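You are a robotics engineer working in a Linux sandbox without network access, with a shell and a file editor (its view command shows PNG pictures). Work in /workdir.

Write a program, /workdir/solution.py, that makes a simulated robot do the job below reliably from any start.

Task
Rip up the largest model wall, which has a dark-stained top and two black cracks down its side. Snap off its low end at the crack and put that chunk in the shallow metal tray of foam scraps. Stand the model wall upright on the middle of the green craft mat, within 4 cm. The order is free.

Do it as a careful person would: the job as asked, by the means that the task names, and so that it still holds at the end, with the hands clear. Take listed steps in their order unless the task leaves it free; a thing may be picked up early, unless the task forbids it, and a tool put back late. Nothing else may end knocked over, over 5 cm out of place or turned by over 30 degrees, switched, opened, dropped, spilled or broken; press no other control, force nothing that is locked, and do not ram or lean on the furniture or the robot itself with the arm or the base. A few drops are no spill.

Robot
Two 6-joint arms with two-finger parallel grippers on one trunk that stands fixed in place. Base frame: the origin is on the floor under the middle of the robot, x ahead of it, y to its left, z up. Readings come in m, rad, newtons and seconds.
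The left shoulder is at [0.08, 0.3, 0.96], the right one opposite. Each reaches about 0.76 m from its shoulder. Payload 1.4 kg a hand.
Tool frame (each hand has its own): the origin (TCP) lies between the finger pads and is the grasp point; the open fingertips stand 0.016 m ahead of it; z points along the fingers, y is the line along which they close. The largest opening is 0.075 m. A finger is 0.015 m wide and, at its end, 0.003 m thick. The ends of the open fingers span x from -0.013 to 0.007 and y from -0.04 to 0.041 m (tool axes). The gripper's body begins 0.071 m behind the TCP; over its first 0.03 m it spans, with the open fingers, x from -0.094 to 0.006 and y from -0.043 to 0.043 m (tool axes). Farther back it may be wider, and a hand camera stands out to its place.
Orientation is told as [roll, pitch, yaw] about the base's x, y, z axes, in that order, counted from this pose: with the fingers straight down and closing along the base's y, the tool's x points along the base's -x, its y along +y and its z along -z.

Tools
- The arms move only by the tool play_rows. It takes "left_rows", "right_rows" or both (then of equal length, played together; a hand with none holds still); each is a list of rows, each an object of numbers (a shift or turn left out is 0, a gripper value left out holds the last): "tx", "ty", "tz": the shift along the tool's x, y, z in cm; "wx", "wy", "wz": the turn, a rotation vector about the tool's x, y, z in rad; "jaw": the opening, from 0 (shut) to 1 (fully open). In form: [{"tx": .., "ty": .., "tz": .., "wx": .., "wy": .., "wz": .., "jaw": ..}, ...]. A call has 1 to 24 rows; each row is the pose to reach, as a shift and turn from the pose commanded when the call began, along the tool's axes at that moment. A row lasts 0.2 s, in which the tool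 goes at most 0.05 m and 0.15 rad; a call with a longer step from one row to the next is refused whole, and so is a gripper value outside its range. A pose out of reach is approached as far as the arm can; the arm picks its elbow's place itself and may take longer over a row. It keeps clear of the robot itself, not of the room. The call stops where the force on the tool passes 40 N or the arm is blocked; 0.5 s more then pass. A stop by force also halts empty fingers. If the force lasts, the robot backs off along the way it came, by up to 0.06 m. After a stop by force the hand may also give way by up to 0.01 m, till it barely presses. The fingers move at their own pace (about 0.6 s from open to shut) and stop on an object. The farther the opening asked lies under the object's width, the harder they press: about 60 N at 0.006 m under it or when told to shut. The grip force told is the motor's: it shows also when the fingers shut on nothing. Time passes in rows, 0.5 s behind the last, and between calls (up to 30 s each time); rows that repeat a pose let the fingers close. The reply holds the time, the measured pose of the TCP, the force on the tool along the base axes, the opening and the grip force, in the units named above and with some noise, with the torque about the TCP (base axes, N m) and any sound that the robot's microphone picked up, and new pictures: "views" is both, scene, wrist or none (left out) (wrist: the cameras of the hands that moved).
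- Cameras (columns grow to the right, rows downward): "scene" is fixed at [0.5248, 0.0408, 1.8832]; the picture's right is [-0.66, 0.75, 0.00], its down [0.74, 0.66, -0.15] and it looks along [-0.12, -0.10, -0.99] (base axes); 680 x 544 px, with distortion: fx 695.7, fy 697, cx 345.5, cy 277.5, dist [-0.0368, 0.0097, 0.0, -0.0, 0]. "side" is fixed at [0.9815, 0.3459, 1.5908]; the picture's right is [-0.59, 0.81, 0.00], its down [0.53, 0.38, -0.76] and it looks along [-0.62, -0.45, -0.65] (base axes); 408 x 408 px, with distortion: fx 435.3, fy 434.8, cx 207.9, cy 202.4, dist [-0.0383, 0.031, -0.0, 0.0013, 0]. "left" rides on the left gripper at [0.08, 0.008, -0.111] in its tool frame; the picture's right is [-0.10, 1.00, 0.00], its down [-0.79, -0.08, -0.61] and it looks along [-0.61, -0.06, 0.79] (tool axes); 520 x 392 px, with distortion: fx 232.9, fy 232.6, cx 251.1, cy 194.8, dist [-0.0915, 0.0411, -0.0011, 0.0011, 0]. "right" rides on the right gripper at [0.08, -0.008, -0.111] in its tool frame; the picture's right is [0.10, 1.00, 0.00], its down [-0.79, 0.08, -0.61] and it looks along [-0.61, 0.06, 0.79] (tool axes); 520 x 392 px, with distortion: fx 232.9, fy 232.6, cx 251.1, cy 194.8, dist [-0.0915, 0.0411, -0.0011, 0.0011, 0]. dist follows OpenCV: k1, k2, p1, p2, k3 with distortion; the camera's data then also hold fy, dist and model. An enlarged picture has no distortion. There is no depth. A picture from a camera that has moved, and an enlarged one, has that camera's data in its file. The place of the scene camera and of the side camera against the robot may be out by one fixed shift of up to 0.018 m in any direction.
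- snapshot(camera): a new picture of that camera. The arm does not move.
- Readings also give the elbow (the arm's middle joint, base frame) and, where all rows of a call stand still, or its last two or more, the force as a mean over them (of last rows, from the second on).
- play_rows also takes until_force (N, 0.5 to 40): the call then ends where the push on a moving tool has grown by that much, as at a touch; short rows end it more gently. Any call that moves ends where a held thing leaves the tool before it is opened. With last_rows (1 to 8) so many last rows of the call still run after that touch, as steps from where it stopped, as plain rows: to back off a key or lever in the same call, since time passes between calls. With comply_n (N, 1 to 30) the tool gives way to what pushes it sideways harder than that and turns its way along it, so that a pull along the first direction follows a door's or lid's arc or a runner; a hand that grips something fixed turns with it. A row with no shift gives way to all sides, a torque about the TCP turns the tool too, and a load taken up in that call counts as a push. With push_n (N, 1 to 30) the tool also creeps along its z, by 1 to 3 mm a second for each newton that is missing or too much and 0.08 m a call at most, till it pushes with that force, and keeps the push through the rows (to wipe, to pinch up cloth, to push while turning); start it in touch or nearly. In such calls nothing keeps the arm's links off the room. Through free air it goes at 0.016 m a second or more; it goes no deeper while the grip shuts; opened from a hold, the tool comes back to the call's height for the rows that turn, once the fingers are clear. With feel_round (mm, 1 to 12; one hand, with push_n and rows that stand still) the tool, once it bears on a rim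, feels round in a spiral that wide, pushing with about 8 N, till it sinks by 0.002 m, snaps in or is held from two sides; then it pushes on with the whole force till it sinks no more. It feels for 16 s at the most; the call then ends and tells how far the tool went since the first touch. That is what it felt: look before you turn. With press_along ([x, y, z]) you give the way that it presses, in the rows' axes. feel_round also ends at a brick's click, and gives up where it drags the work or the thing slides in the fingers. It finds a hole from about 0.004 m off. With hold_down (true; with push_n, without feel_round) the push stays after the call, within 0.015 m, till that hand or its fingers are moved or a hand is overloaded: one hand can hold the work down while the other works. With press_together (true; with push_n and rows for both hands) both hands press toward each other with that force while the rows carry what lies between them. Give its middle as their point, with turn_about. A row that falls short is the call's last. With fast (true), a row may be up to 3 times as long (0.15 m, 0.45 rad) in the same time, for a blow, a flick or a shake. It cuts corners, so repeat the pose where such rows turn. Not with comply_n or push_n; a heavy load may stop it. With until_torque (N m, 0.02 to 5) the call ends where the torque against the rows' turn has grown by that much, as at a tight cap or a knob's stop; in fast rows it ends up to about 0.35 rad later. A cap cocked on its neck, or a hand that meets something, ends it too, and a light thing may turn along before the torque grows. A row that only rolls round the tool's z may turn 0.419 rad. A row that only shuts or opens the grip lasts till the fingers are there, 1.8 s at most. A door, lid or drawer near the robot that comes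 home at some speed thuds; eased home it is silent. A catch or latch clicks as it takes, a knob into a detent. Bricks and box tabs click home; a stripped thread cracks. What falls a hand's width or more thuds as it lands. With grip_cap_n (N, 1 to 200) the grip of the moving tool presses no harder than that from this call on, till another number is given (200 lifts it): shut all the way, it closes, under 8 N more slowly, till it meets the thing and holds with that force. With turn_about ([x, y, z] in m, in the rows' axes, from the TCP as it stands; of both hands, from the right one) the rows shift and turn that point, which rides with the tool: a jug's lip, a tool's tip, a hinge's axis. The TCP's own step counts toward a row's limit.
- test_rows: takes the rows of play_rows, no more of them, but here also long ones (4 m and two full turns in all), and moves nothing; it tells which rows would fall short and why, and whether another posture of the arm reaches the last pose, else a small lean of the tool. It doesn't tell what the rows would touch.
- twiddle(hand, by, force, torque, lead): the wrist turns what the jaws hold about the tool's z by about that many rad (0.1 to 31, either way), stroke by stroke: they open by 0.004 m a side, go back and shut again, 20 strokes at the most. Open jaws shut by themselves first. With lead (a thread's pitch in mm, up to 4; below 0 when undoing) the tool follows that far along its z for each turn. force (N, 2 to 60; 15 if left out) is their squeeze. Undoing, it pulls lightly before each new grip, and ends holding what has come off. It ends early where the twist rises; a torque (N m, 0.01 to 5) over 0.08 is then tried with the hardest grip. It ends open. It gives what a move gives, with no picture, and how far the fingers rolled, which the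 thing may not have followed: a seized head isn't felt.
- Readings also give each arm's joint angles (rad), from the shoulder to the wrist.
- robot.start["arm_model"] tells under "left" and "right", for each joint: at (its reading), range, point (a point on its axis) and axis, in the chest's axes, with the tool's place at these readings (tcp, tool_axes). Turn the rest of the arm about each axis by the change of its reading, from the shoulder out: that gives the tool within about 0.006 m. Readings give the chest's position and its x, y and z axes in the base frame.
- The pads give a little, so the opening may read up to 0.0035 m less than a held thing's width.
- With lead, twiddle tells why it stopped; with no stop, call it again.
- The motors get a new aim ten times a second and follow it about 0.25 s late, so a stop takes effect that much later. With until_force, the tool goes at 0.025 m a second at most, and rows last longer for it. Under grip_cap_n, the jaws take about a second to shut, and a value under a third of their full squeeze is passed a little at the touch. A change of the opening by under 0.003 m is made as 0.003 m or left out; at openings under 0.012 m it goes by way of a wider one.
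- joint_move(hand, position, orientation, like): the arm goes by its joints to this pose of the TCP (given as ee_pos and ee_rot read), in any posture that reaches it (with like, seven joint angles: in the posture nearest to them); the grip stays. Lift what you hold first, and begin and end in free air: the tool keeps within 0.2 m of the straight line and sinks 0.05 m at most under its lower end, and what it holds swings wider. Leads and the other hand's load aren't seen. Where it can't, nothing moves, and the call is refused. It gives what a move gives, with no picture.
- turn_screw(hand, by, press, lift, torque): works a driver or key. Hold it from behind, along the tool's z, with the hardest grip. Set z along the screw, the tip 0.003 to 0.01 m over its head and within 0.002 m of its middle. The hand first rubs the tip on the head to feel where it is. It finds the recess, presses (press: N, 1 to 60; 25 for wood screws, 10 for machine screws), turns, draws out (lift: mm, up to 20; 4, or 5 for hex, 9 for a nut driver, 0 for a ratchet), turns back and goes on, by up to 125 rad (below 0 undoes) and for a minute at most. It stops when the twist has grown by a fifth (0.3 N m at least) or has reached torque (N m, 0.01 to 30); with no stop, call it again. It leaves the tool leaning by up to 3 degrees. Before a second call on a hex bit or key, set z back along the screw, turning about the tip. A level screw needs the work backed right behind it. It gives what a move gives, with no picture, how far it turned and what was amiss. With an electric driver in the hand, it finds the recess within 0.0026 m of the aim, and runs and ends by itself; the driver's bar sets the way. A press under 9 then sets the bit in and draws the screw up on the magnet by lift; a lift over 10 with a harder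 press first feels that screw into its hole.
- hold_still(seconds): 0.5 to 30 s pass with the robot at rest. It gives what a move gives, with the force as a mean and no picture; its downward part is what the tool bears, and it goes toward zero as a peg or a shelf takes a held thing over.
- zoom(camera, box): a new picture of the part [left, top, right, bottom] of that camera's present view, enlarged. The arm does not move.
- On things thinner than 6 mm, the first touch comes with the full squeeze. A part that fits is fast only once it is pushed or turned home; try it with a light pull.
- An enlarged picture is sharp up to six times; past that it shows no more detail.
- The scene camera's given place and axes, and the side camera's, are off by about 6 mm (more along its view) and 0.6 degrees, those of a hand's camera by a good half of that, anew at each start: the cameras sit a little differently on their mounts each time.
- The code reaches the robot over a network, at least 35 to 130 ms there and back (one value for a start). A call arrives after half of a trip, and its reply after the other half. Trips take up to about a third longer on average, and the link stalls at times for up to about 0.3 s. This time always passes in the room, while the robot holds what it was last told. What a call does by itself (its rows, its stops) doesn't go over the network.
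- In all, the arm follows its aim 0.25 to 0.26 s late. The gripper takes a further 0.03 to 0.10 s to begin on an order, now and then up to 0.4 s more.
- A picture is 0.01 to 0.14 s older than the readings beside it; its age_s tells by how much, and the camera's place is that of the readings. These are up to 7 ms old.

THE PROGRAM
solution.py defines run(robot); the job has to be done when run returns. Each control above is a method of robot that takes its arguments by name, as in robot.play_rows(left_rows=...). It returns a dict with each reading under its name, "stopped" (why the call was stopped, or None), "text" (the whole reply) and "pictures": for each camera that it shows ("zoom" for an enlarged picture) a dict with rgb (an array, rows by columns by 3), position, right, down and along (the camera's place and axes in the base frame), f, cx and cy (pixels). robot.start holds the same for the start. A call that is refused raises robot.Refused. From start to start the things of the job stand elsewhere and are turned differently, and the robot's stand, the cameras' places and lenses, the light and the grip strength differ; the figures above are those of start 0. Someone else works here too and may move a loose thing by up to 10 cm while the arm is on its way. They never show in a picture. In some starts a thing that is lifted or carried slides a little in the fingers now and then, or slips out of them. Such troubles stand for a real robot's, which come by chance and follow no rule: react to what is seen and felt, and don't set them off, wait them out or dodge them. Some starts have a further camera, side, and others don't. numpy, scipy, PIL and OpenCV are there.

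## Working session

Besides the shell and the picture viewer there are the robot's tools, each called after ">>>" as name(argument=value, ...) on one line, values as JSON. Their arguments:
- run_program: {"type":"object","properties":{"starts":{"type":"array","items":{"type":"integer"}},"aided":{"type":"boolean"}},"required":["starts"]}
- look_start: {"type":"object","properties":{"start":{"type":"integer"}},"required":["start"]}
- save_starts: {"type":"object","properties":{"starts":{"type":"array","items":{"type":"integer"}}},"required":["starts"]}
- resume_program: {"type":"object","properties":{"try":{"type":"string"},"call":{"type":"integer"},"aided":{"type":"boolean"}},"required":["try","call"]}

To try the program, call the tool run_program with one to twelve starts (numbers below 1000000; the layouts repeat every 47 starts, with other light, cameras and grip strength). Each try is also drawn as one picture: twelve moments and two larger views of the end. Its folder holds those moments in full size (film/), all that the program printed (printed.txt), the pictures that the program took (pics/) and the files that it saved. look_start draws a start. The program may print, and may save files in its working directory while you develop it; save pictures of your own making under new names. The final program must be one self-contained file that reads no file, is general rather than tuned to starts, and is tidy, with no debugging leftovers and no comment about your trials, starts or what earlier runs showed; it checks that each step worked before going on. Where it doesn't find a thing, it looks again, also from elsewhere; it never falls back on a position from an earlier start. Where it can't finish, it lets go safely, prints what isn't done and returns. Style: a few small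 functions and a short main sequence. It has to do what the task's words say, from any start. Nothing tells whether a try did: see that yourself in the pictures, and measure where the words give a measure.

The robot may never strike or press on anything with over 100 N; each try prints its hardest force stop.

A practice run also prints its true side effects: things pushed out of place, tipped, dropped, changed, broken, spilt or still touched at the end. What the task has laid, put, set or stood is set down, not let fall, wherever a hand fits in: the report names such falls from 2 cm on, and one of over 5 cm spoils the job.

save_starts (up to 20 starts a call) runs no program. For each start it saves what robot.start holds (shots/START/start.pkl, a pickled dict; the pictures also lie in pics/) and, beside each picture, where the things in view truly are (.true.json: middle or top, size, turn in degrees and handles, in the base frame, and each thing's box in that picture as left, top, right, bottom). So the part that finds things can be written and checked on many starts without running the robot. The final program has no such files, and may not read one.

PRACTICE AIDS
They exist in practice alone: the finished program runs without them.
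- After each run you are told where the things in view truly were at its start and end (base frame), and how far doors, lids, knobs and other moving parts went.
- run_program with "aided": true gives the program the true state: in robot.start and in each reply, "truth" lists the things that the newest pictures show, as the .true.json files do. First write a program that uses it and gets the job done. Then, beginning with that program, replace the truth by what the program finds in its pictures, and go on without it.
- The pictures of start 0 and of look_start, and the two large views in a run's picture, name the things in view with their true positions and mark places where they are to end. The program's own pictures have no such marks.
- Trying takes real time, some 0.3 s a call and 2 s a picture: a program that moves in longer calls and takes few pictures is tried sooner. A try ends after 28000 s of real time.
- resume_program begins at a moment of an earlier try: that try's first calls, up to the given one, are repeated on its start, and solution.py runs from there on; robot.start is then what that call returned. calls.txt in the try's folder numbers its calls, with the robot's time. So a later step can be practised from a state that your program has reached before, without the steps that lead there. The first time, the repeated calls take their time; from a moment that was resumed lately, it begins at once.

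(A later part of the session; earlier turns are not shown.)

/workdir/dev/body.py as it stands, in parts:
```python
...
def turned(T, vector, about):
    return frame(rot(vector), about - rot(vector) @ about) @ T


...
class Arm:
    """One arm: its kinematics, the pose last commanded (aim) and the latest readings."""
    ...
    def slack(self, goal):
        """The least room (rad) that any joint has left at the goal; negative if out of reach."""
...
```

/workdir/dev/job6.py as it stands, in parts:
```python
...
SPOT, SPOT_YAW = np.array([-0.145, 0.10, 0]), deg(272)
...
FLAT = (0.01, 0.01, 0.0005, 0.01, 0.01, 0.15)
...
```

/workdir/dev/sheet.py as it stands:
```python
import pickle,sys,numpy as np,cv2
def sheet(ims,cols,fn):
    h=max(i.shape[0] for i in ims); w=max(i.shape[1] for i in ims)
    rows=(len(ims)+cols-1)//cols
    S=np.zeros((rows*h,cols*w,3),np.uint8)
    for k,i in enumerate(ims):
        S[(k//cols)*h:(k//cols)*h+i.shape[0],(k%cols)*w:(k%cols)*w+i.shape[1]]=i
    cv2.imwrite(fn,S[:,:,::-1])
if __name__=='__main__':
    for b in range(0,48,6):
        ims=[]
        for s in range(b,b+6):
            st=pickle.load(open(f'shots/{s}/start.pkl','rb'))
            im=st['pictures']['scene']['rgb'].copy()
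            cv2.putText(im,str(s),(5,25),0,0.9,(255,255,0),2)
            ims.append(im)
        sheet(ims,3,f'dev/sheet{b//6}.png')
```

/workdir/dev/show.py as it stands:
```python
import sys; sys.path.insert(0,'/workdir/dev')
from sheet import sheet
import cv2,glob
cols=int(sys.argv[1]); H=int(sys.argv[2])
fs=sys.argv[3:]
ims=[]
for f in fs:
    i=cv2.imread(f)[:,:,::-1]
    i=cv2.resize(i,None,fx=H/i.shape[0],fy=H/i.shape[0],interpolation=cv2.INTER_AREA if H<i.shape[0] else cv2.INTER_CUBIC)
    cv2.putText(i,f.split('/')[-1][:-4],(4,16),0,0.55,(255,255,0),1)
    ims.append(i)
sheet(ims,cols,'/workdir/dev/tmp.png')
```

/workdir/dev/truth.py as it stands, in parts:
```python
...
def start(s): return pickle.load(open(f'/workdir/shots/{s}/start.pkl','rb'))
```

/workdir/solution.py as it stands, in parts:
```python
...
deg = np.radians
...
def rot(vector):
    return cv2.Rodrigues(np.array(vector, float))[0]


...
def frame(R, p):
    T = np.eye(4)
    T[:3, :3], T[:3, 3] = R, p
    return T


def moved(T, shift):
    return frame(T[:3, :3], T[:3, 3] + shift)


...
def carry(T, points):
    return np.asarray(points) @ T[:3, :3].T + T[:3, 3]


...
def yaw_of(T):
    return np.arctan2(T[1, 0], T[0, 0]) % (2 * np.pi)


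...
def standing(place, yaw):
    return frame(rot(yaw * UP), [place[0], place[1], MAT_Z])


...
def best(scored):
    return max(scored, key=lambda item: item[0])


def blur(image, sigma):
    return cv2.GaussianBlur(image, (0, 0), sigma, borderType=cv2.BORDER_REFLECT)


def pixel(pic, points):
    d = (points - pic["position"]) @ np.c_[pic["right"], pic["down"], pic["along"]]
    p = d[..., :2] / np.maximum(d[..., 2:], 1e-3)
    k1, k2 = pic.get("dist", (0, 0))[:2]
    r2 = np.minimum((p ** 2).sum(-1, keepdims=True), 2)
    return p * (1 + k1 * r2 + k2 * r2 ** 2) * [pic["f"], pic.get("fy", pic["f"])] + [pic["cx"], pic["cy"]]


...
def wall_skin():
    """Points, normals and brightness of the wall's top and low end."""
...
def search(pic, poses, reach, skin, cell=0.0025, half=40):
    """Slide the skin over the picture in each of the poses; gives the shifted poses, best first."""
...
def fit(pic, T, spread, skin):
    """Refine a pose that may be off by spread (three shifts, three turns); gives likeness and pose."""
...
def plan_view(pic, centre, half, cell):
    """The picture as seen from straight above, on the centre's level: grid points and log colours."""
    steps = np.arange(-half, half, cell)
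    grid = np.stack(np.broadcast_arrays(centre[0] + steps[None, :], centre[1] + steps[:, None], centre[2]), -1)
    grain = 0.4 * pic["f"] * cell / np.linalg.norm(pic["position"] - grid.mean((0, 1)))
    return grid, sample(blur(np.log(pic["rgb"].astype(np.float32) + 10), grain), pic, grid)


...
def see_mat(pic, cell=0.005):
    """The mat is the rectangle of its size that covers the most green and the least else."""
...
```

>>> run_program(starts=[7,0,1,3], aided=true)

```text
start 7: the program ran to its end; ended at 200 s after 158 calls; force stops 0; side effects: none; picture: runs/062_start7/film.png
truly, at the start (base frame, m): cracked wall end middle [0.607, -0.113, 0.88], turned -168.0 degrees; scrap tray middle [0.585, 0.242, 0.871], turned 6.0 degrees; model wall middle [0.544, -0.125, 0.895], turned -168.0 degrees; middle of the craft mat top [0.662, -0.154, 0.863], turned 90.0 degrees; dryer heat switch middle [0.581, -0.324, 0.902], slid to 0.01 (shut 0.0, open 0.02); red paint brush middle [0.459, -0.132, 0.867], turned 91.0 degrees; black paint bottle middle [0.5, 0.35, 0.909], turned 65.0 degrees; lid middle [0.5, 0.35, 0.953], turned 65.0 degrees; white paint bottle middle [0.508, 0.408, 0.909], turned 77.0 degrees; lid middle [0.508, 0.408, 0.953], turned 77.0 degrees; foam offcut middle [0.549, 0.248, 0.869], turned -84.0 degrees; grey paint bottle middle [0.5, 0.466, 0.909], turned 89.0 degrees; hair dryer middle [0.637, -0.369, 0.9], turned 6.0 degrees; lid middle [0.5, 0.466, 0.953], turned 89.0 degrees; foam offcut middle [0.557, 0.219, 0.869], turned -84.0 degrees; umber paint bottle middle [0.508, 0.524, 0.909], turned 101.0 degrees
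truly, at the end (base frame, m): cracked wall end middle [0.566, 0.238, 0.881], turned 8.0 degrees; scrap tray middle [0.586, 0.242, 0.871], turned 6.0 degrees; model wall middle [0.67, -0.154, 0.895], turned 180.0 degrees; middle of the craft mat top [0.662, -0.154, 0.863], turned 90.0 degrees; lid middle [0.5, 0.35, 0.953], turned 65.0 degrees; lid middle [0.508, 0.408, 0.953], turned 77.0 degrees; lid middle [0.5, 0.466, 0.953], turned 89.0 degrees; black paint bottle middle [0.5, 0.35, 0.909], turned 65.0 degrees; dryer heat switch middle [0.505, -0.415, 0.902], slid to 0.01 (shut 0.0, open 0.02); white paint bottle middle [0.508, 0.408, 0.909], turned 77.0 degrees; grey paint bottle middle [0.5, 0.466, 0.909], turned 89.0 degrees; lid middle [0.508, 0.524, 0.953], turned 101.0 degrees; umber paint bottle middle [0.508, 0.524, 0.909], turned 101.0 degrees; lid middle [0.5, 0.582, 0.953], turned 113.0 degrees; foam offcut middle [0.541, 0.248, 0.869], turned -83.0 degrees; red paint brush middle [0.459, -0.132, 0.867], turned 91.0 degrees
truly, parts that move: dryer heat switch slides from 0 (shut) to 20 (open) mm: 10 at the start, 10 to 10 on the way, 10 at the end; dryer speed switch slides from 0 (shut) to 20 (open) mm: 0 at the start, 0 to 0 on the way, 0 at the end
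plan right [ 0 45  0  0]
   sink [-6 -6 -5 -3 -2 -1] lag 6 6.1 8.6 35.6
   !! 59.3 ['left'] ['left hand out of reach, approached as far as the arm can: row 4 (row 4: joint 4 at its end (1 is at the shoulder); short by 0.01 m and 0.07 rad)']
   !! 60.2 ['left'] ['left hand out of reach, approached as far as the arm can: row 1 (row 1: joint 4 at its end (1 is at the shoulder); short by 0.005 m and 0.035 rad)']
   !! 61.2 ['left'] ['left hand out of reach, approached as far as the arm can: row 1 (row 1: joint 4 at its end (1 is at the shoulder); short by 0.009 m and 0.07 rad)']
   !! 62.0 ['left'] ['left hand out of reach, approached as far as the arm can: row 1 (row 1: joint 4 at its end (1 is at the shoulder); short by 0.009 m and 0.052 rad)']
   !! 62.7 ['left'] ['left hand out of reach, approached as far as the arm can: row 1 (row 1: joint 4 at its end (1 is at the shoulder); short by 0.009 m and 0.052 rad)']
   !! 63.5 ['left'] ['left hand out of reach, approached as far as the arm can: row 1 (row 1: joint 4 at its end (1 is at the shoulder); short by 0.009 m and 0.052 rad)']
   !! 64.5 ['left'] ['left hand out of reach, approached as far as the arm can: row 1 (row 1: joint 4 at its end (1 is at the shoulder); short by 0.007 m and 0.052 rad)']
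  probe -98.2 1.5 26.7: 0.0259
  probe -95.4 1.4 25.1: 0.0259
  probe -92.8 1.2 25.2: 0.0259
  probe -90.2 1.5 25.3: 0.0259
  probe -88.1 1.2 25.0: 0.0259
  probe -85.5 -4.3 23.3: 0.0263
  probe -83.8 -3.3 25.2: 0.0263
  probe -79.8 1.0 21.8: 0.0378
  probe -76.1 1.3 24.6: 0.0389
   !! 104.5 ['left', 'right'] ['heard: pop']
  lifted 17 rise 84 (array([-64.,  21.,  69.]), -3, 9, 14)
  drawn 31 0.0364 (array([-94.,  -2.,  -3.]), -3, 9, 2)
   sink [ 0 -4  0 -1] lag 5 4.9 55.7 130.1
plan right [ 0 45  0  0]
   sink [-2 -5 -1  0] lag 18 7.5 7.1 165.2
plan right [ 0 55 10  0]
   sink [-4 -1 -1  0  0] lag 6 3.8 8.2 194.8

start 0: the program ran to its end; ended at 138 s after 99 calls; force stops 0; side effects: none; picture: runs/062_start0/film.png
truly, at the start (base frame, m): cracked wall end middle [0.461, -0.107, 0.881], turned -20.0 degrees; scrap tray middle [0.518, 0.143, 0.871], turned 83.0 degrees; model wall middle [0.521, -0.131, 0.896], turned -20.0 degrees; middle of the craft mat top [0.612, -0.254, 0.863], turned 90.0 degrees; red paint brush middle [0.409, -0.232, 0.867], turned 91.0 degrees; black paint bottle middle [0.45, 0.25, 0.909], turned 65.0 degrees; white paint bottle middle [0.458, 0.308, 0.909], turned 77.0 degrees; grey paint bottle middle [0.45, 0.366, 0.909], turned 89.0 degrees; lid middle [0.45, 0.25, 0.953], turned 65.0 degrees; lid middle [0.458, 0.308, 0.953], turned 77.0 degrees; lid middle [0.45, 0.366, 0.953], turned 89.0 degrees; umber paint bottle middle [0.458, 0.424, 0.909], turned 101.0 degrees; lid middle [0.458, 0.424, 0.953], turned 101.0 degrees; ochre paint bottle middle [0.45, 0.482, 0.909], turned 113.0 degrees; lid middle [0.45, 0.482, 0.953], turned 113.0 degrees; foam offcut middle [0.534, 0.181, 0.869], turned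 -7.0 degrees
truly, at the end (base frame, m): cracked wall end middle [0.51, 0.132, 0.881], turned 50.0 degrees; scrap tray middle [0.518, 0.143, 0.871], turned 83.0 degrees; model wall middle [0.605, -0.24, 0.895], turned -179.0 degrees; middle of the craft mat top [0.612, -0.254, 0.863], turned 90.0 degrees; lid middle [0.45, 0.366, 0.953], turned 89.0 degrees; lid middle [0.458, 0.308, 0.953], turned 77.0 degrees; lid middle [0.458, 0.424, 0.953], turned 101.0 degrees; grey paint bottle middle [0.45, 0.366, 0.909], turned 89.0 degrees; lid middle [0.45, 0.25, 0.953], turned 65.0 degrees; lid middle [0.45, 0.482, 0.953], turned 113.0 degrees; white paint bottle middle [0.458, 0.308, 0.909], turned 77.0 degrees; umber paint bottle middle [0.458, 0.424, 0.909], turned 101.0 degrees; black paint bottle middle [0.45, 0.25, 0.909], turned 65.0 degrees; ochre paint bottle middle [0.45, 0.482, 0.909], turned 113.0 degrees; red paint brush middle [0.409, -0.232, 0.867], turned 91.0 degrees; dryer heat switch middle [0.531, -0.424, 0.902], slid to 0.01 (shut 0.0, open 0.02)
truly, parts that move: dryer heat switch slides from 0 (shut) to 20 (open) mm: 10 at the start, 10 to 10 on the way, 10 at the end; dryer speed switch slides from 0 (shut) to 20 (open) mm: 0 at the start, 0 to 0 on the way, 0 at the end
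plan left [180  55   0   0]
   !! 26.0 ['left'] ['heard: pop']
   !! 26.8 ['left'] ['heard: snap']
   sink [-1 -1] lag 13 2.7 9.5 27.6
  probe -95.4 -0.6 20.2: 0.0266
  probe -93.2 -2.8 19.9: 0.0266
  probe -92.8 -2.4 19.8: 0.0266
  probe -90.2 -0.7 20.5: 0.0353
  probe -85.8 -1.6 19.7: 0.036
   !! 78.5 ['left', 'right'] ['heard: pop']
  lifted 11 rise 10 (array([-65.,   6.,  -4.]), 1, 2, 3)
  drawn 36 0.036 (array([-99.,   1., -12.]), 0, 2, 2)
   sink [-4 -4 -2  0 -1] lag 7 6.7 56.4 105.0
plan right [ 0 30  0  0]
   sink [-10   0  -4] lag 4 1.9 9.9 132.6

start 1: the program ran to its end; ended at 154 s after 113 calls; force stops 0; side effects: none; picture: runs/062_start1/film.png
truly, at the start (base frame, m): cracked wall end middle [0.592, -0.066, 0.88], turned -105.0 degrees; scrap tray middle [0.488, 0.176, 0.871], turned 7.0 degrees; model wall middle [0.575, -0.128, 0.895], turned -105.0 degrees; middle of the craft mat top [0.612, -0.204, 0.863], turned 90.0 degrees; red paint brush middle [0.409, -0.182, 0.867], turned 91.0 degrees; black paint bottle middle [0.45, 0.3, 0.909], turned 65.0 degrees; lid middle [0.45, 0.3, 0.953], turned 65.0 degrees; white paint bottle middle [0.458, 0.358, 0.909], turned 77.0 degrees; lid middle [0.458, 0.358, 0.953], turned 77.0 degrees; grey paint bottle middle [0.45, 0.416, 0.909], turned 89.0 degrees; foam offcut middle [0.452, 0.181, 0.869], turned -82.0 degrees; dryer speed switch middle [0.537, -0.426, 0.91], slid to 0.0 (shut 0.0, open 0.02); lid middle [0.45, 0.416, 0.953], turned 89.0 degrees; foam offcut middle [0.461, 0.153, 0.869], turned -83.0 degrees; umber paint bottle middle [0.458, 0.474, 0.909], turned 101.0 degrees; craft mat middle [0.612, -0.204, 0.861], turned 90.0 degrees
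truly, at the end (base frame, m): cracked wall end middle [0.496, 0.174, 0.869], turned 143.0 degrees; scrap tray middle [0.488, 0.176, 0.871], turned 7.0 degrees; model wall middle [0.604, -0.189, 0.895], turned 179.0 degrees; middle of the craft mat top [0.612, -0.204, 0.863], turned 90.0 degrees; lid middle [0.458, 0.358, 0.953], turned 77.0 degrees; lid middle [0.45, 0.3, 0.953], turned 65.0 degrees; lid middle [0.45, 0.416, 0.953], turned 89.0 degrees; white paint bottle middle [0.458, 0.358, 0.909], turned 77.0 degrees; black paint bottle middle [0.45, 0.3, 0.909], turned 65.0 degrees; grey paint bottle middle [0.45, 0.416, 0.909], turned 89.0 degrees; umber paint bottle middle [0.458, 0.474, 0.909], turned 101.0 degrees; dryer heat switch middle [0.531, -0.374, 0.902], slid to 0.01 (shut 0.0, open 0.02); red paint brush middle [0.409, -0.182, 0.867], turned 91.0 degrees; dryer speed switch middle [0.537, -0.426, 0.91], slid to 0.0 (shut 0.0, open 0.02); foam offcut middle [0.452, 0.181, 0.869], turned -83.0 degrees; foam offcut middle [0.452, 0.155, 0.869], turned -93.0 degrees
truly, parts that move: dryer speed switch slides from 0 (shut) to 20 (open) mm: 0 at the start, 0 to 0 on the way, 0 at the end; dryer heat switch slides from 0 (shut) to 20 (open) mm: 10 at the start, 10 to 10 on the way, 10 at the end
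plan right [ 0 45  0  0]
   sink [-2 -4 -1  0] lag 6 5.6 10.6 36.4
  probe -97.3 0.1 20.8: 0.026
  probe -94.8 -0.4 20.9: 0.026
  probe -92.2 -0.9 20.6: 0.026
  probe -90.1 -0.2 21.1: 0.0354
  probe -86.7 -0.8 20.8: 0.0358
   !! 95.4 ['left', 'right'] ['heard: pop']
  lifted 17 rise 71 (array([-51.,  36.,  54.]), 0, 1, 13)
  drawn 33 0.0358 (array([-94.,  -0.,  -1.]), -2, 2, 5)
   sink [-4 -5 -1  0] lag 15 7.8 46.5 120.5
plan right [ 0 30  0  0]
   sink [-3 -3 -5 -2 -1] lag 9 4.6 9.9 148.4

start 3: the program ran to its end; ended at 147 s after 109 calls; force stops 0; side effects: none; picture: runs/062_start3/film.png
truly, at the start (base frame, m): cracked wall end middle [0.448, -0.134, 0.882], turned -8.0 degrees; scrap tray middle [0.485, 0.156, 0.871], turned -179.0 degrees; model wall middle [0.512, -0.144, 0.896], turned -8.0 degrees; middle of the craft mat top [0.562, -0.254, 0.863], turned 90.0 degrees; red paint brush middle [0.359, -0.232, 0.867], turned 91.0 degrees; dryer heat switch middle [0.481, -0.424, 0.902], slid to 0.01 (shut 0.0, open 0.02); lid middle [0.4, 0.482, 0.953], turned 113.0 degrees; craft mat middle [0.562, -0.254, 0.861], turned 90.0 degrees; lid middle [0.408, 0.424, 0.953], turned 101.0 degrees; lid middle [0.4, 0.366, 0.953], turned 89.0 degrees; dryer speed switch middle [0.487, -0.476, 0.91], slid to 0.0 (shut 0.0, open 0.02); ochre paint bottle middle [0.4, 0.482, 0.909], turned 113.0 degrees; umber paint bottle middle [0.408, 0.424, 0.909], turned 101.0 degrees; grey paint bottle middle [0.4, 0.366, 0.909], turned 89.0 degrees; lid middle [0.408, 0.308, 0.953], turned 77.0 degrees; square palette middle [0.498, -0.088, 0.864], turned 90.0 degrees
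truly, at the end (base frame, m): cracked wall end middle [0.494, 0.153, 0.869], turned 134.0 degrees; scrap tray middle [0.485, 0.156, 0.871], turned -179.0 degrees; model wall middle [0.565, -0.24, 0.895], turned 179.0 degrees; middle of the craft mat top [0.562, -0.254, 0.863], turned 90.0 degrees; lid middle [0.4, 0.366, 0.953], turned 89.0 degrees; lid middle [0.408, 0.308, 0.953], turned 77.0 degrees; lid middle [0.408, 0.424, 0.953], turned 101.0 degrees; grey paint bottle middle [0.4, 0.366, 0.909], turned 89.0 degrees; lid middle [0.4, 0.25, 0.953], turned 65.0 degrees; white paint bottle middle [0.408, 0.308, 0.909], turned 77.0 degrees; umber paint bottle middle [0.408, 0.424, 0.909], turned 101.0 degrees; lid middle [0.4, 0.482, 0.953], turned 113.0 degrees; black paint bottle middle [0.4, 0.25, 0.909], turned 65.0 degrees; ochre paint bottle middle [0.4, 0.482, 0.909], turned 113.0 degrees; red paint brush middle [0.359, -0.232, 0.867], turned 91.0 degrees; dryer heat switch middle [0.481, -0.424, 0.902], slid to 0.01 (shut 0.0, open 0.02)
truly, parts that move: dryer heat switch slides from 0 (shut) to 20 (open) mm: 10 at the start, 10 to 10 on the way, 10 at the end; dryer speed switch slides from 0 (shut) to 20 (open) mm: 0 at the start, 0 to 0 on the way, 0 at the end
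plan left [180  55  10   0]
   sink [-6 -5 -5 -4 -6 -2 -1] lag 11 3.9 9.1 40.8
  probe -96.3 -0.1 22.3: 0.0268
  probe -95.0 -0.3 21.9: 0.0268
  probe -92.1 -1.3 21.4: 0.0354
  probe -89.0 -1.2 21.5: 0.0358
   !! 89.7 ['left', 'right'] ['heard: pop']
  lifted 13 rise 24 (array([-65.,  17.,   6.]), 1, 2, 4)
  drawn 37 0.0358 (array([-99.,  -2., -14.]), 0, 2, 1)
   sink [-5 -6 -3  0] lag 12 3.6 54.6 114.3
plan right [ 0 30  0  0]
   sink [-6 -5 -3 -1  0] lag 15 9.2 8.6 141.4
```

```bash
cd /workdir && cp solution.py dev/sol_062.py; ls runs/062_start7/pics/*scene.png | tr '\n' ' '; python3 dev/show.py 4 380 $(ls runs/062_start7/pics/*scene.png | tail -4); cat runs/062_start7/calls.txt | awk '{print $1,$2,substr($4,1,4)}' | tail -48 | tr '\n' ';'
```

```text
runs/062_start7/pics/000_scene.png runs/062_start7/pics/006_scene.png runs/062_start7/pics/009_scene.png runs/062_start7/pics/015_scene.png runs/062_start7/pics/037_scene.png runs/062_start7/pics/117_scene.png runs/062_start7/pics/135_scene.png runs/062_start7/pics/141_scene.png runs/062_start7/pics/160_scene.png runs/062_start7/pics/165_scene.png runs/062_start7/pics/183_scene.png 111 131.0 play;112 133.0 play;113 134.9 play;114 135.0 snap;115 141.8 play;116 141.8 snap;117 142.9 play;118 146.5 play;119 146.5 snap;120 150.9 play;121 150.9 snap;122 152.2 play;123 152.3 snap;124 153.7 play;125 154.5 play;126 156.1 play;127 161.5 play;128 162.2 play;129 163.0 play;130 163.7 play;131 164.5 play;132 165.2 play;133 166.2 play;134 167.6 play;135 170.3 play;136 170.4 snap;137 175.4 play;138 175.4 snap;139 176.6 play;140 179.1 play;141 179.2 snap;142 182.7 play;143 182.7 snap;144 183.9 play;145 184.0 snap;146 185.6 play;147 186.3 play;148 187.8 play;149 190.9 play;150 191.7 play;151 192.4 play;152 193.2 play;153 194.1 play;154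 194.8 play;155 196.0 play;156 197.3 play;157 200.1 play;158 200.1 snap;
```

View /workdir/dev/tmp.png

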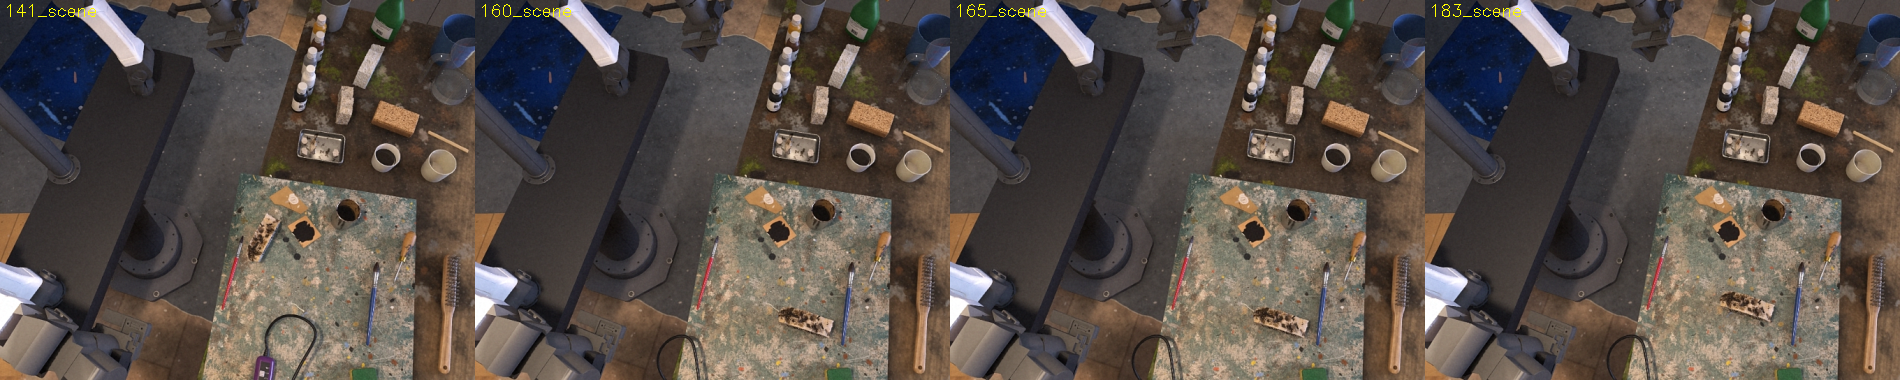

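```bash
cd /workdir && ls runs/062_start7/film runs/062_start7; ls runs/062_start7/pics/*.png | tail -14 | tr '\n' ' '; python3 dev/show.py 4 380 runs/062_start7/pics/13[7-9]_right.png runs/062_start7/pics/14[0-9]_right.png runs/062_start7/pics/16[0-9]_right.png runs/062_start7/pics/17[0-9]_right.png runs/062_start7/film/*_1[456]?s.png
```

```text
runs/062_start7:
calls.txt
film
film.png
pics
printed.txt
solution.py

runs/062_start7/film:
00_0s.png
01_7s.png
02_30s.png
03_42s.png
04_59s.png
05_75s.png
06_96s.png
07_115s.png
08_133s.png
09_147s.png
10_179s.png
11_200s.png
runs/062_start7/pics/110_left.png runs/062_start7/pics/117_scene.png runs/062_start7/pics/119_left.png runs/062_start7/pics/135_scene.png runs/062_start7/pics/137_right.png runs/062_start7/pics/141_scene.png runs/062_start7/pics/143_right.png runs/062_start7/pics/145_right.png runs/062_start7/pics/160_scene.png runs/062_start7/pics/162_right.png runs/062_start7/pics/165_scene.png runs/062_start7/pics/167_right.png runs/062_start7/pics/169_right.png runs/062_start7/pics/183_scene.png [ WARN:0@0.053] global loadsave.cpp:275 findDecoder imread_('runs/062_start7/pics/17[0-9]_right.png'): can't open/read file: check file path/integrity
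Traceback (most recent call last):
  File "/workdir/dev/show.py", line 8, in <module>
    i=cv2.imread(f)[:,:,::-1]
      ~~~~~~~~~~~~~^^^^^^^^^^
TypeError: 'NoneType' object is not subscriptable
```

View /workdir/dev/tmp.png

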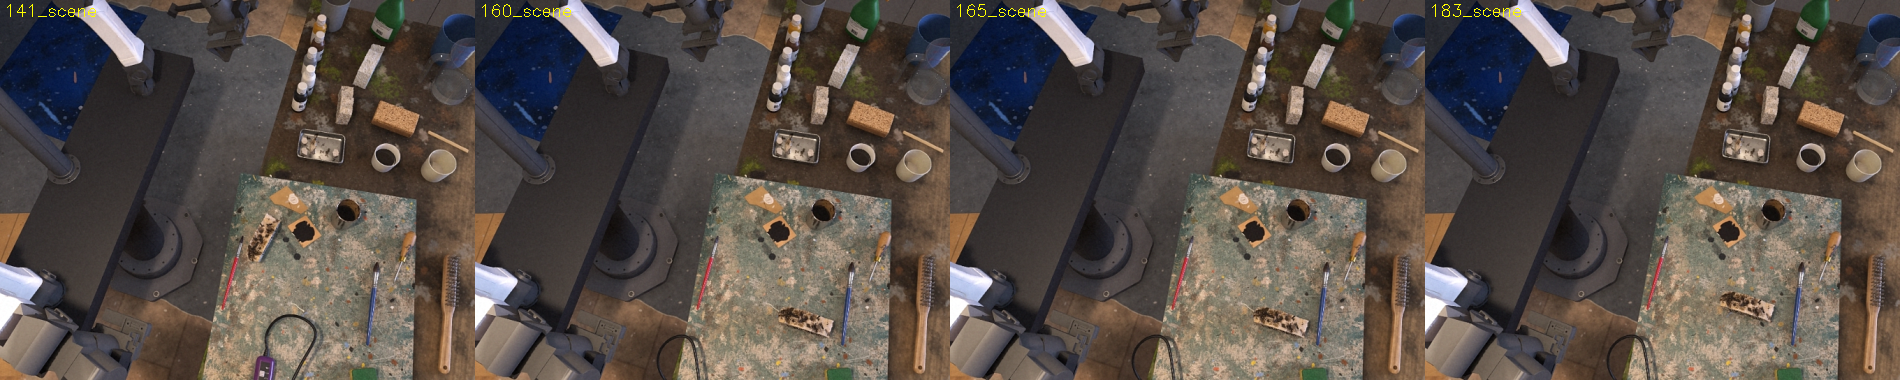

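```bash
cd /workdir && P=runs/062_start7/pics; python3 dev/show.py 3 330 $P/137_right.png $P/143_right.png $P/145_right.png $P/162_right.png $P/167_right.png $P/169_right.png; python3 - <<'EOF'
import json,numpy as np,sys,cv2
sys.path.insert(0,'.')
import solution as S
skin=S.wall_skin(); skin=tuple(part[..., 18:, :] if part.shape[-1] == 3 else part[:, 18:] for part in skin)
P='runs/062_start7/pics/'
def load(n):
    d=json.load(open(P+n+'.json')); d={k:(np.array(v) if isinstance(v,list) else v) for k,v in d.items()}; d['rgb']=cv2.imread(P+n+'.png')[:,:,::-1].copy(); return d
mat=S.see_mat(load('006_scene'))[1][:3,3]; print(mat)
for n in ('135_scene','141_scene','160_scene','183_scene'):
    pic=load(n)
    poses=S.search(pic,[S.standing(mat+[-0.05,0.08,0],a) for a in S.deg(np.arange(0,360,6))],0.3,skin)
    sc,T=S.best(S.fit(pic,T,S.FLAT,skin) for T in poses[:5]); print(n,round(sc,2),T[:3,3].round(3),np.degrees(S.yaw_of(T)).round())
for n in ('137_right','143_right','145_right','162_right','167_right','169_right'):
    print(n,load(n)['position'].round(3))
EOF
```

```text
[ 0.675 -0.135  0.863]
135_scene 0.98 [ 0.522 -0.031  0.863] 258.0
141_scene 0.98 [ 0.522 -0.031  0.863] 258.0
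160_scene 0.98 [ 0.714 -0.168  0.863] 180.0
183_scene 0.98 [ 0.688 -0.141  0.863] 180.0
137_right [ 0.478 -0.203  1.033]
143_right [ 0.497 -0.196  1.023]
145_right [ 0.497 -0.198  0.985]
162_right [ 0.53  -0.234  1.004]
167_right [ 0.545 -0.172  1.   ]
169_right [ 0.543 -0.182  0.969]
```

View /workdir/dev/tmp.png

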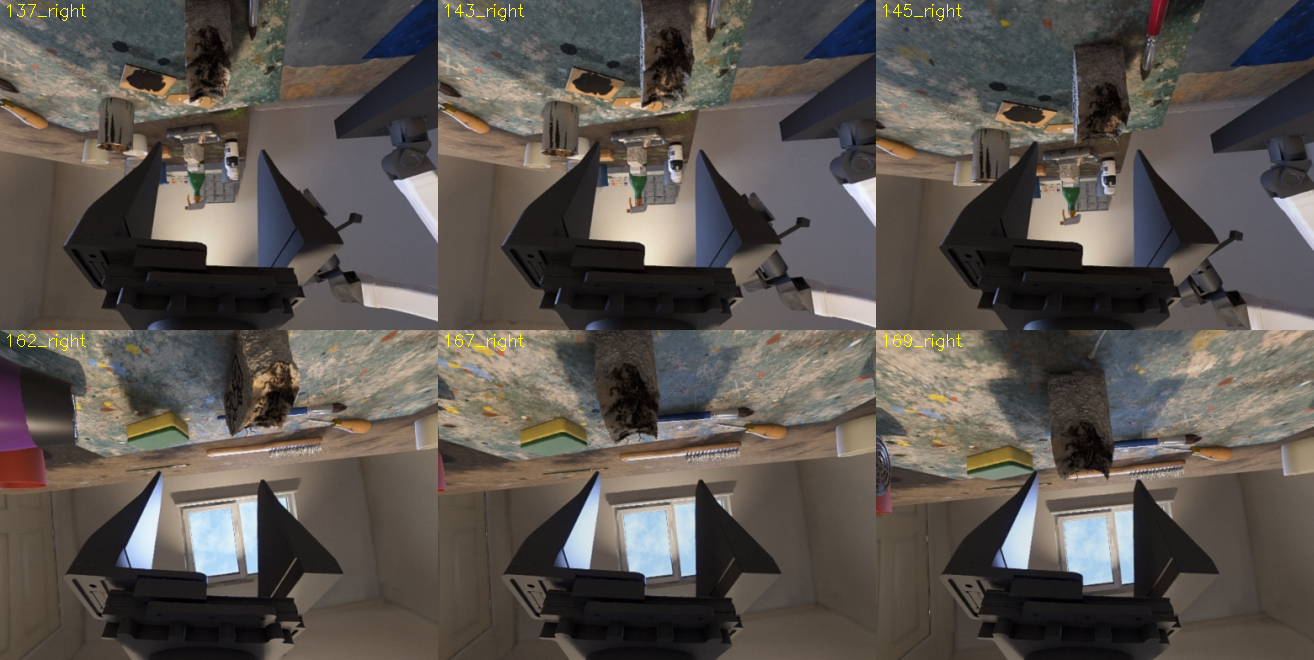

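```bash
cd /workdir && cat > dev/rp.py <<'EOF'
import json,numpy as np,sys,cv2
sys.path.insert(0,'/workdir')
import solution as S
full=S.wall_skin(); cut=tuple(part[..., 18:, :] if part.shape[-1] == 3 else part[:, 18:] for part in full)
def load(n):
    d=json.load(open(n+'.json')); d={k:(np.array(v) if isinstance(v,list) else v) for k,v in d.items()}; d['rgb']=cv2.imread(n+'.png')[:,:,::-1].copy(); return d
def s(T): return f"{(T[:3,3]*1e3).round().astype(int)} {np.degrees(S.Rotation.from_matrix(T[:3,:3]).as_euler('xyz')).round().astype(int)}"
def draw(pic,T,skin,col=(0,255,0)):
    im=pic['rgb'].copy()
    P=S.pixel(pic,S.carry(T,skin[0]))
    for line in (P[0],P[-1],P[:,0],P[:,-1]):
        cv2.polylines(im,[line.round().astype(np.int32)],False,col,1)
    return im
EOF
python3 - <<'EOF'
import sys; sys.path.insert(0,'dev')
from rp import *
P='runs/062_start7/pics/'
wall=S.standing([0.522,-0.031],S.deg(258))
for n in ('137_right','143_right','145_right'):
    pic=load(P+n); pic['position']=pic['position']
    for dz in (0,-0.018,0.018,-0.036):
        g=S.search(pic,[S.moved(wall,dz*S.UP)@S.frame(S.rot(a*S.UP),0) for a in (0,-.1,.1)],0.05,cut)[0]
        sc,T=S.fit(pic,g,S.FREE,cut); print(n,dz,s(g),'->',round(sc,2),s(T))
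EOF
```

```text
137_right 0 [523   4 863] [   0    0 -102] -> 0.9 [525 -22 880] [   7    3 -102]
137_right -0.018 [528  39 845] [   0    0 -102] -> 0.52 [510 -20 874] [ -10  -12 -102]
137_right 0.018 [515 -26 881] [   0    0 -102] -> 0.9 [525 -22 880] [   7    3 -102]
137_right -0.036 [536  67 827] [   0    0 -102] -> 0.45 [521  22 852] [  -6   -6 -103]
143_right 0 [520   5 863] [   0    0 -102] -> 0.82 [523 -27 880] [   6    2 -102]
143_right -0.018 [525  36 845] [   0    0 -102] -> 0.8 [520 -38 884] [   5   -1 -100]
143_right 0.018 [517 -31 881] [   0    0 -102] -> 0.82 [523 -27 880] [   6    2 -102]
143_right -0.036 [527  71 827] [   0    0 -102] -> 0.32 [514 -20 871] [ -5 -11 -94]
145_right 0 [522 -10 863] [   0    0 -108] -> 0.74 [513 -59 870] [  -1  -15 -106]
145_right -0.018 [528  49 845] [   0    0 -108] -> 0.6 [543  53 845] [   2    1 -124]
145_right 0.018 [509 -40 881] [   0    0 -102] -> 0.72 [517 -58 884] [   6   -6 -102]
145_right -0.036 [533 109 827] [   0    0 -108] -> 0.61 [532  76 830] [  -6   -7 -118]
```

```bash
cd /workdir && python3 - <<'EOF'
import sys,pickle; sys.path.insert(0,'dev')
from rp import *
NEAR=(0.002,0.002,0.002,0.02,0.02,0.03)
P='runs/062_start7/pics/'
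T=S.moved(S.standing([0.522,-0.031],S.deg(258)),[0,0,.018])
T=S.fit(load(P+'143_right'),T,S.FREE,cut)[1]
for sp in (S.FREE,NEAR):
    sc,U=S.fit(load(P+'145_right'),T,sp,cut); print(round(sc,2),s(T),s(U))
st=pickle.load(open('shots/7/start.pkl','rb'))
L,R=S.Arm(None,'left',st),S.Arm(None,'right',st)
for mat in ([.662,-.154],[.662,-.254],[.562,-.154],[.562,-.254]):
  for yaw in (262,272,282):
    wall=S.standing(np.array(mat)+S.SPOT[:2],S.deg(yaw))
    row=[]
    for arm,g in ((L,S.PINCH),(R,S.HOLD)):
        row.append([round(float(arm.slack(wall@S.turned(g,[a,0,0],g[:3,3]))),2) for a in S.deg([0,4,8,12])])
    print(mat,yaw,row)
print(np.round(L.low,2),np.round(L.high,2))
EOF
```

```text
0.76 [523 -28 880] [   6    2 -102] [522 -61 887] [  10   -4 -104]
0.72 [523 -28 880] [   6    2 -102] [520 -28 880] [   8    3 -102]
[0.662, -0.154] 262 [[0.37, 0.53, 0.68, 0.77], [0.84, 0.91, 0.95, 0.99]]
[0.662, -0.154] 272 [[0.75, 0.85, 0.88, 0.91], [0.61, 0.74, 0.85, 0.88]]
[0.662, -0.154] 282 [[0.91, 0.96, 1.0, 1.04], [0.32, 0.48, 0.62, 0.71]]
[0.662, -0.254] 262 [[-1.0, 0.1, 0.41, 0.59], [0.72, 0.82, 0.85, 0.87]]
[0.662, -0.254] 272 [[0.54, 0.69, 0.8, 0.9], [0.47, 0.59, 0.68, 0.68]]
[0.662, -0.254] 282 [[0.87, 0.95, 1.02, 1.09], [0.19, 0.33, 0.43, 0.43]]
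[0.562, -0.154] 262 [[0.79, 0.81, 0.83, 0.85], [0.92, 0.88, 0.82, 0.76]]
[0.562, -0.154] 272 [[0.86, 0.88, 0.81, 0.75], [0.84, 0.87, 0.9, 0.83]]
[0.562, -0.154] 282 [[0.77, 0.71, 0.66, 0.61], [0.74, 0.8, 0.82, 0.83]]
[0.562, -0.254] 262 [[0.86, 0.89, 0.93, 0.96], [0.81, 0.78, 0.71, 0.64]]
[0.562, -0.254] 272 [[0.96, 1.01, 1.05, 0.99], [0.74, 0.75, 0.75, 0.73]]
[0.562, -0.254] 282 [[1.02, 0.97, 0.92, 0.88], [0.5, 0.5, 0.5, 0.5]]
[-2.58 -1.54  0.03 -1.54  0.03 -2.06] [3.02 2.06 3.05 1.54 3.11 2.06]
```

```bash
cd /workdir
cat > dev/t_chunk.py <<'EOF'
import sys,glob; sys.path.insert(0,'dev')
from rp import *
from solution import *
def see_chunk(now, earlier, near, reach, cell=0.002):
    def bare(pic, wall):
        grid, view = plan_view(pic, near, reach, cell)
        view[(np.abs(carry(np.linalg.inv(wall), grid)[..., :2]) < (0.095, 0.045)).all(-1)] = np.nan
        return grid, view
    grid, view = bare(*now)
    change = np.fmin.reduce([np.abs(bare(*old)[1] - view).max(-1) for old in earlier])
    raw=np.nan_to_num(change)
    change = np.clip(raw / 0.1 - 0.7, 0, 1)
    patch = blur(change, 4)
    peak = grid.reshape(-1, 3)[patch.argmax()]
    weight = (change * (np.linalg.norm(grid - peak, axis=-1) < 0.032)).ravel() + 1e-9
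    points = grid.reshape(-1, 3)
    centre = np.average(points, 0, weight)
    x, y = np.linalg.eigh(np.cov(points[:, :2].T, aweights=weight))[1][:, 1]
    return patch.max(), standing(centre, np.arctan2(y, x)), raw, patch
ims=[]
for st in (7,0,1,3):
    fs=sorted(glob.glob(f'runs/062_start{st}/pics/*_scene.png'))[1:]
    pics=[load(f[:-4]) for f in fs]
    mat=see_mat(pics[0])[1][:3,3]
    walls=[]
    for pic in pics:
        poses=search(pic,[standing(mat+[-0.05,0.08,0],a) for a in deg(np.arange(0,360,6))],0.3,cut)
        sc,T=best(fit(pic,T,FLAT,cut) for T in poses[:3]); walls.append(T if sc>.7 else walls[-1])
    n=[i for i,f in enumerate(fs) if int(f[-13:-10])>70][0]+1
    print([f[-13:-10] for f in fs],n)
    for k in (n,len(pics)-1):
        sc,T,raw,patch=see_chunk((pics[k],walls[k]),list(zip(pics[:n],walls[:n])),mat+[-0.1,0.22,0.012],0.26)
        print(st,k,round(float(sc),2),s(T)); ims.append(np.clip(raw*600,0,255).astype(np.uint8))
cv2.imwrite('dev/tmp.png',np.vstack([np.hstack(ims[0::2]),np.hstack(ims[1::2])]))
EOF
python3 dev/t_chunk.py
```

```text
['006', '009', '015', '037', '117', '135', '141', '160', '165', '183'] 5
7 5 0.85 [571 239 863] [ 0  0 54]
7 9 0.85 [571 239 863] [ 0  0 56]
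['006', '009', '028', '084', '101', '120'] 4
0 4 0.89 [506 149 863] [  0   0 150]
0 5 0.89 [506 149 863] [  0   0 151]
['006', '009', '016', '035', '101', '116', '136'] 5
1 5 0.95 [473 160 863] [   0    0 -149]
1 6 0.95 [473 161 863] [   0    0 -140]
['006', '009', '016', '040', '095', '110', '130'] 5
3 5 0.81 [500 151 863] [ 0  0 84]
3 6 0.99 [ 406 -279  863] [   0    0 -177]
```

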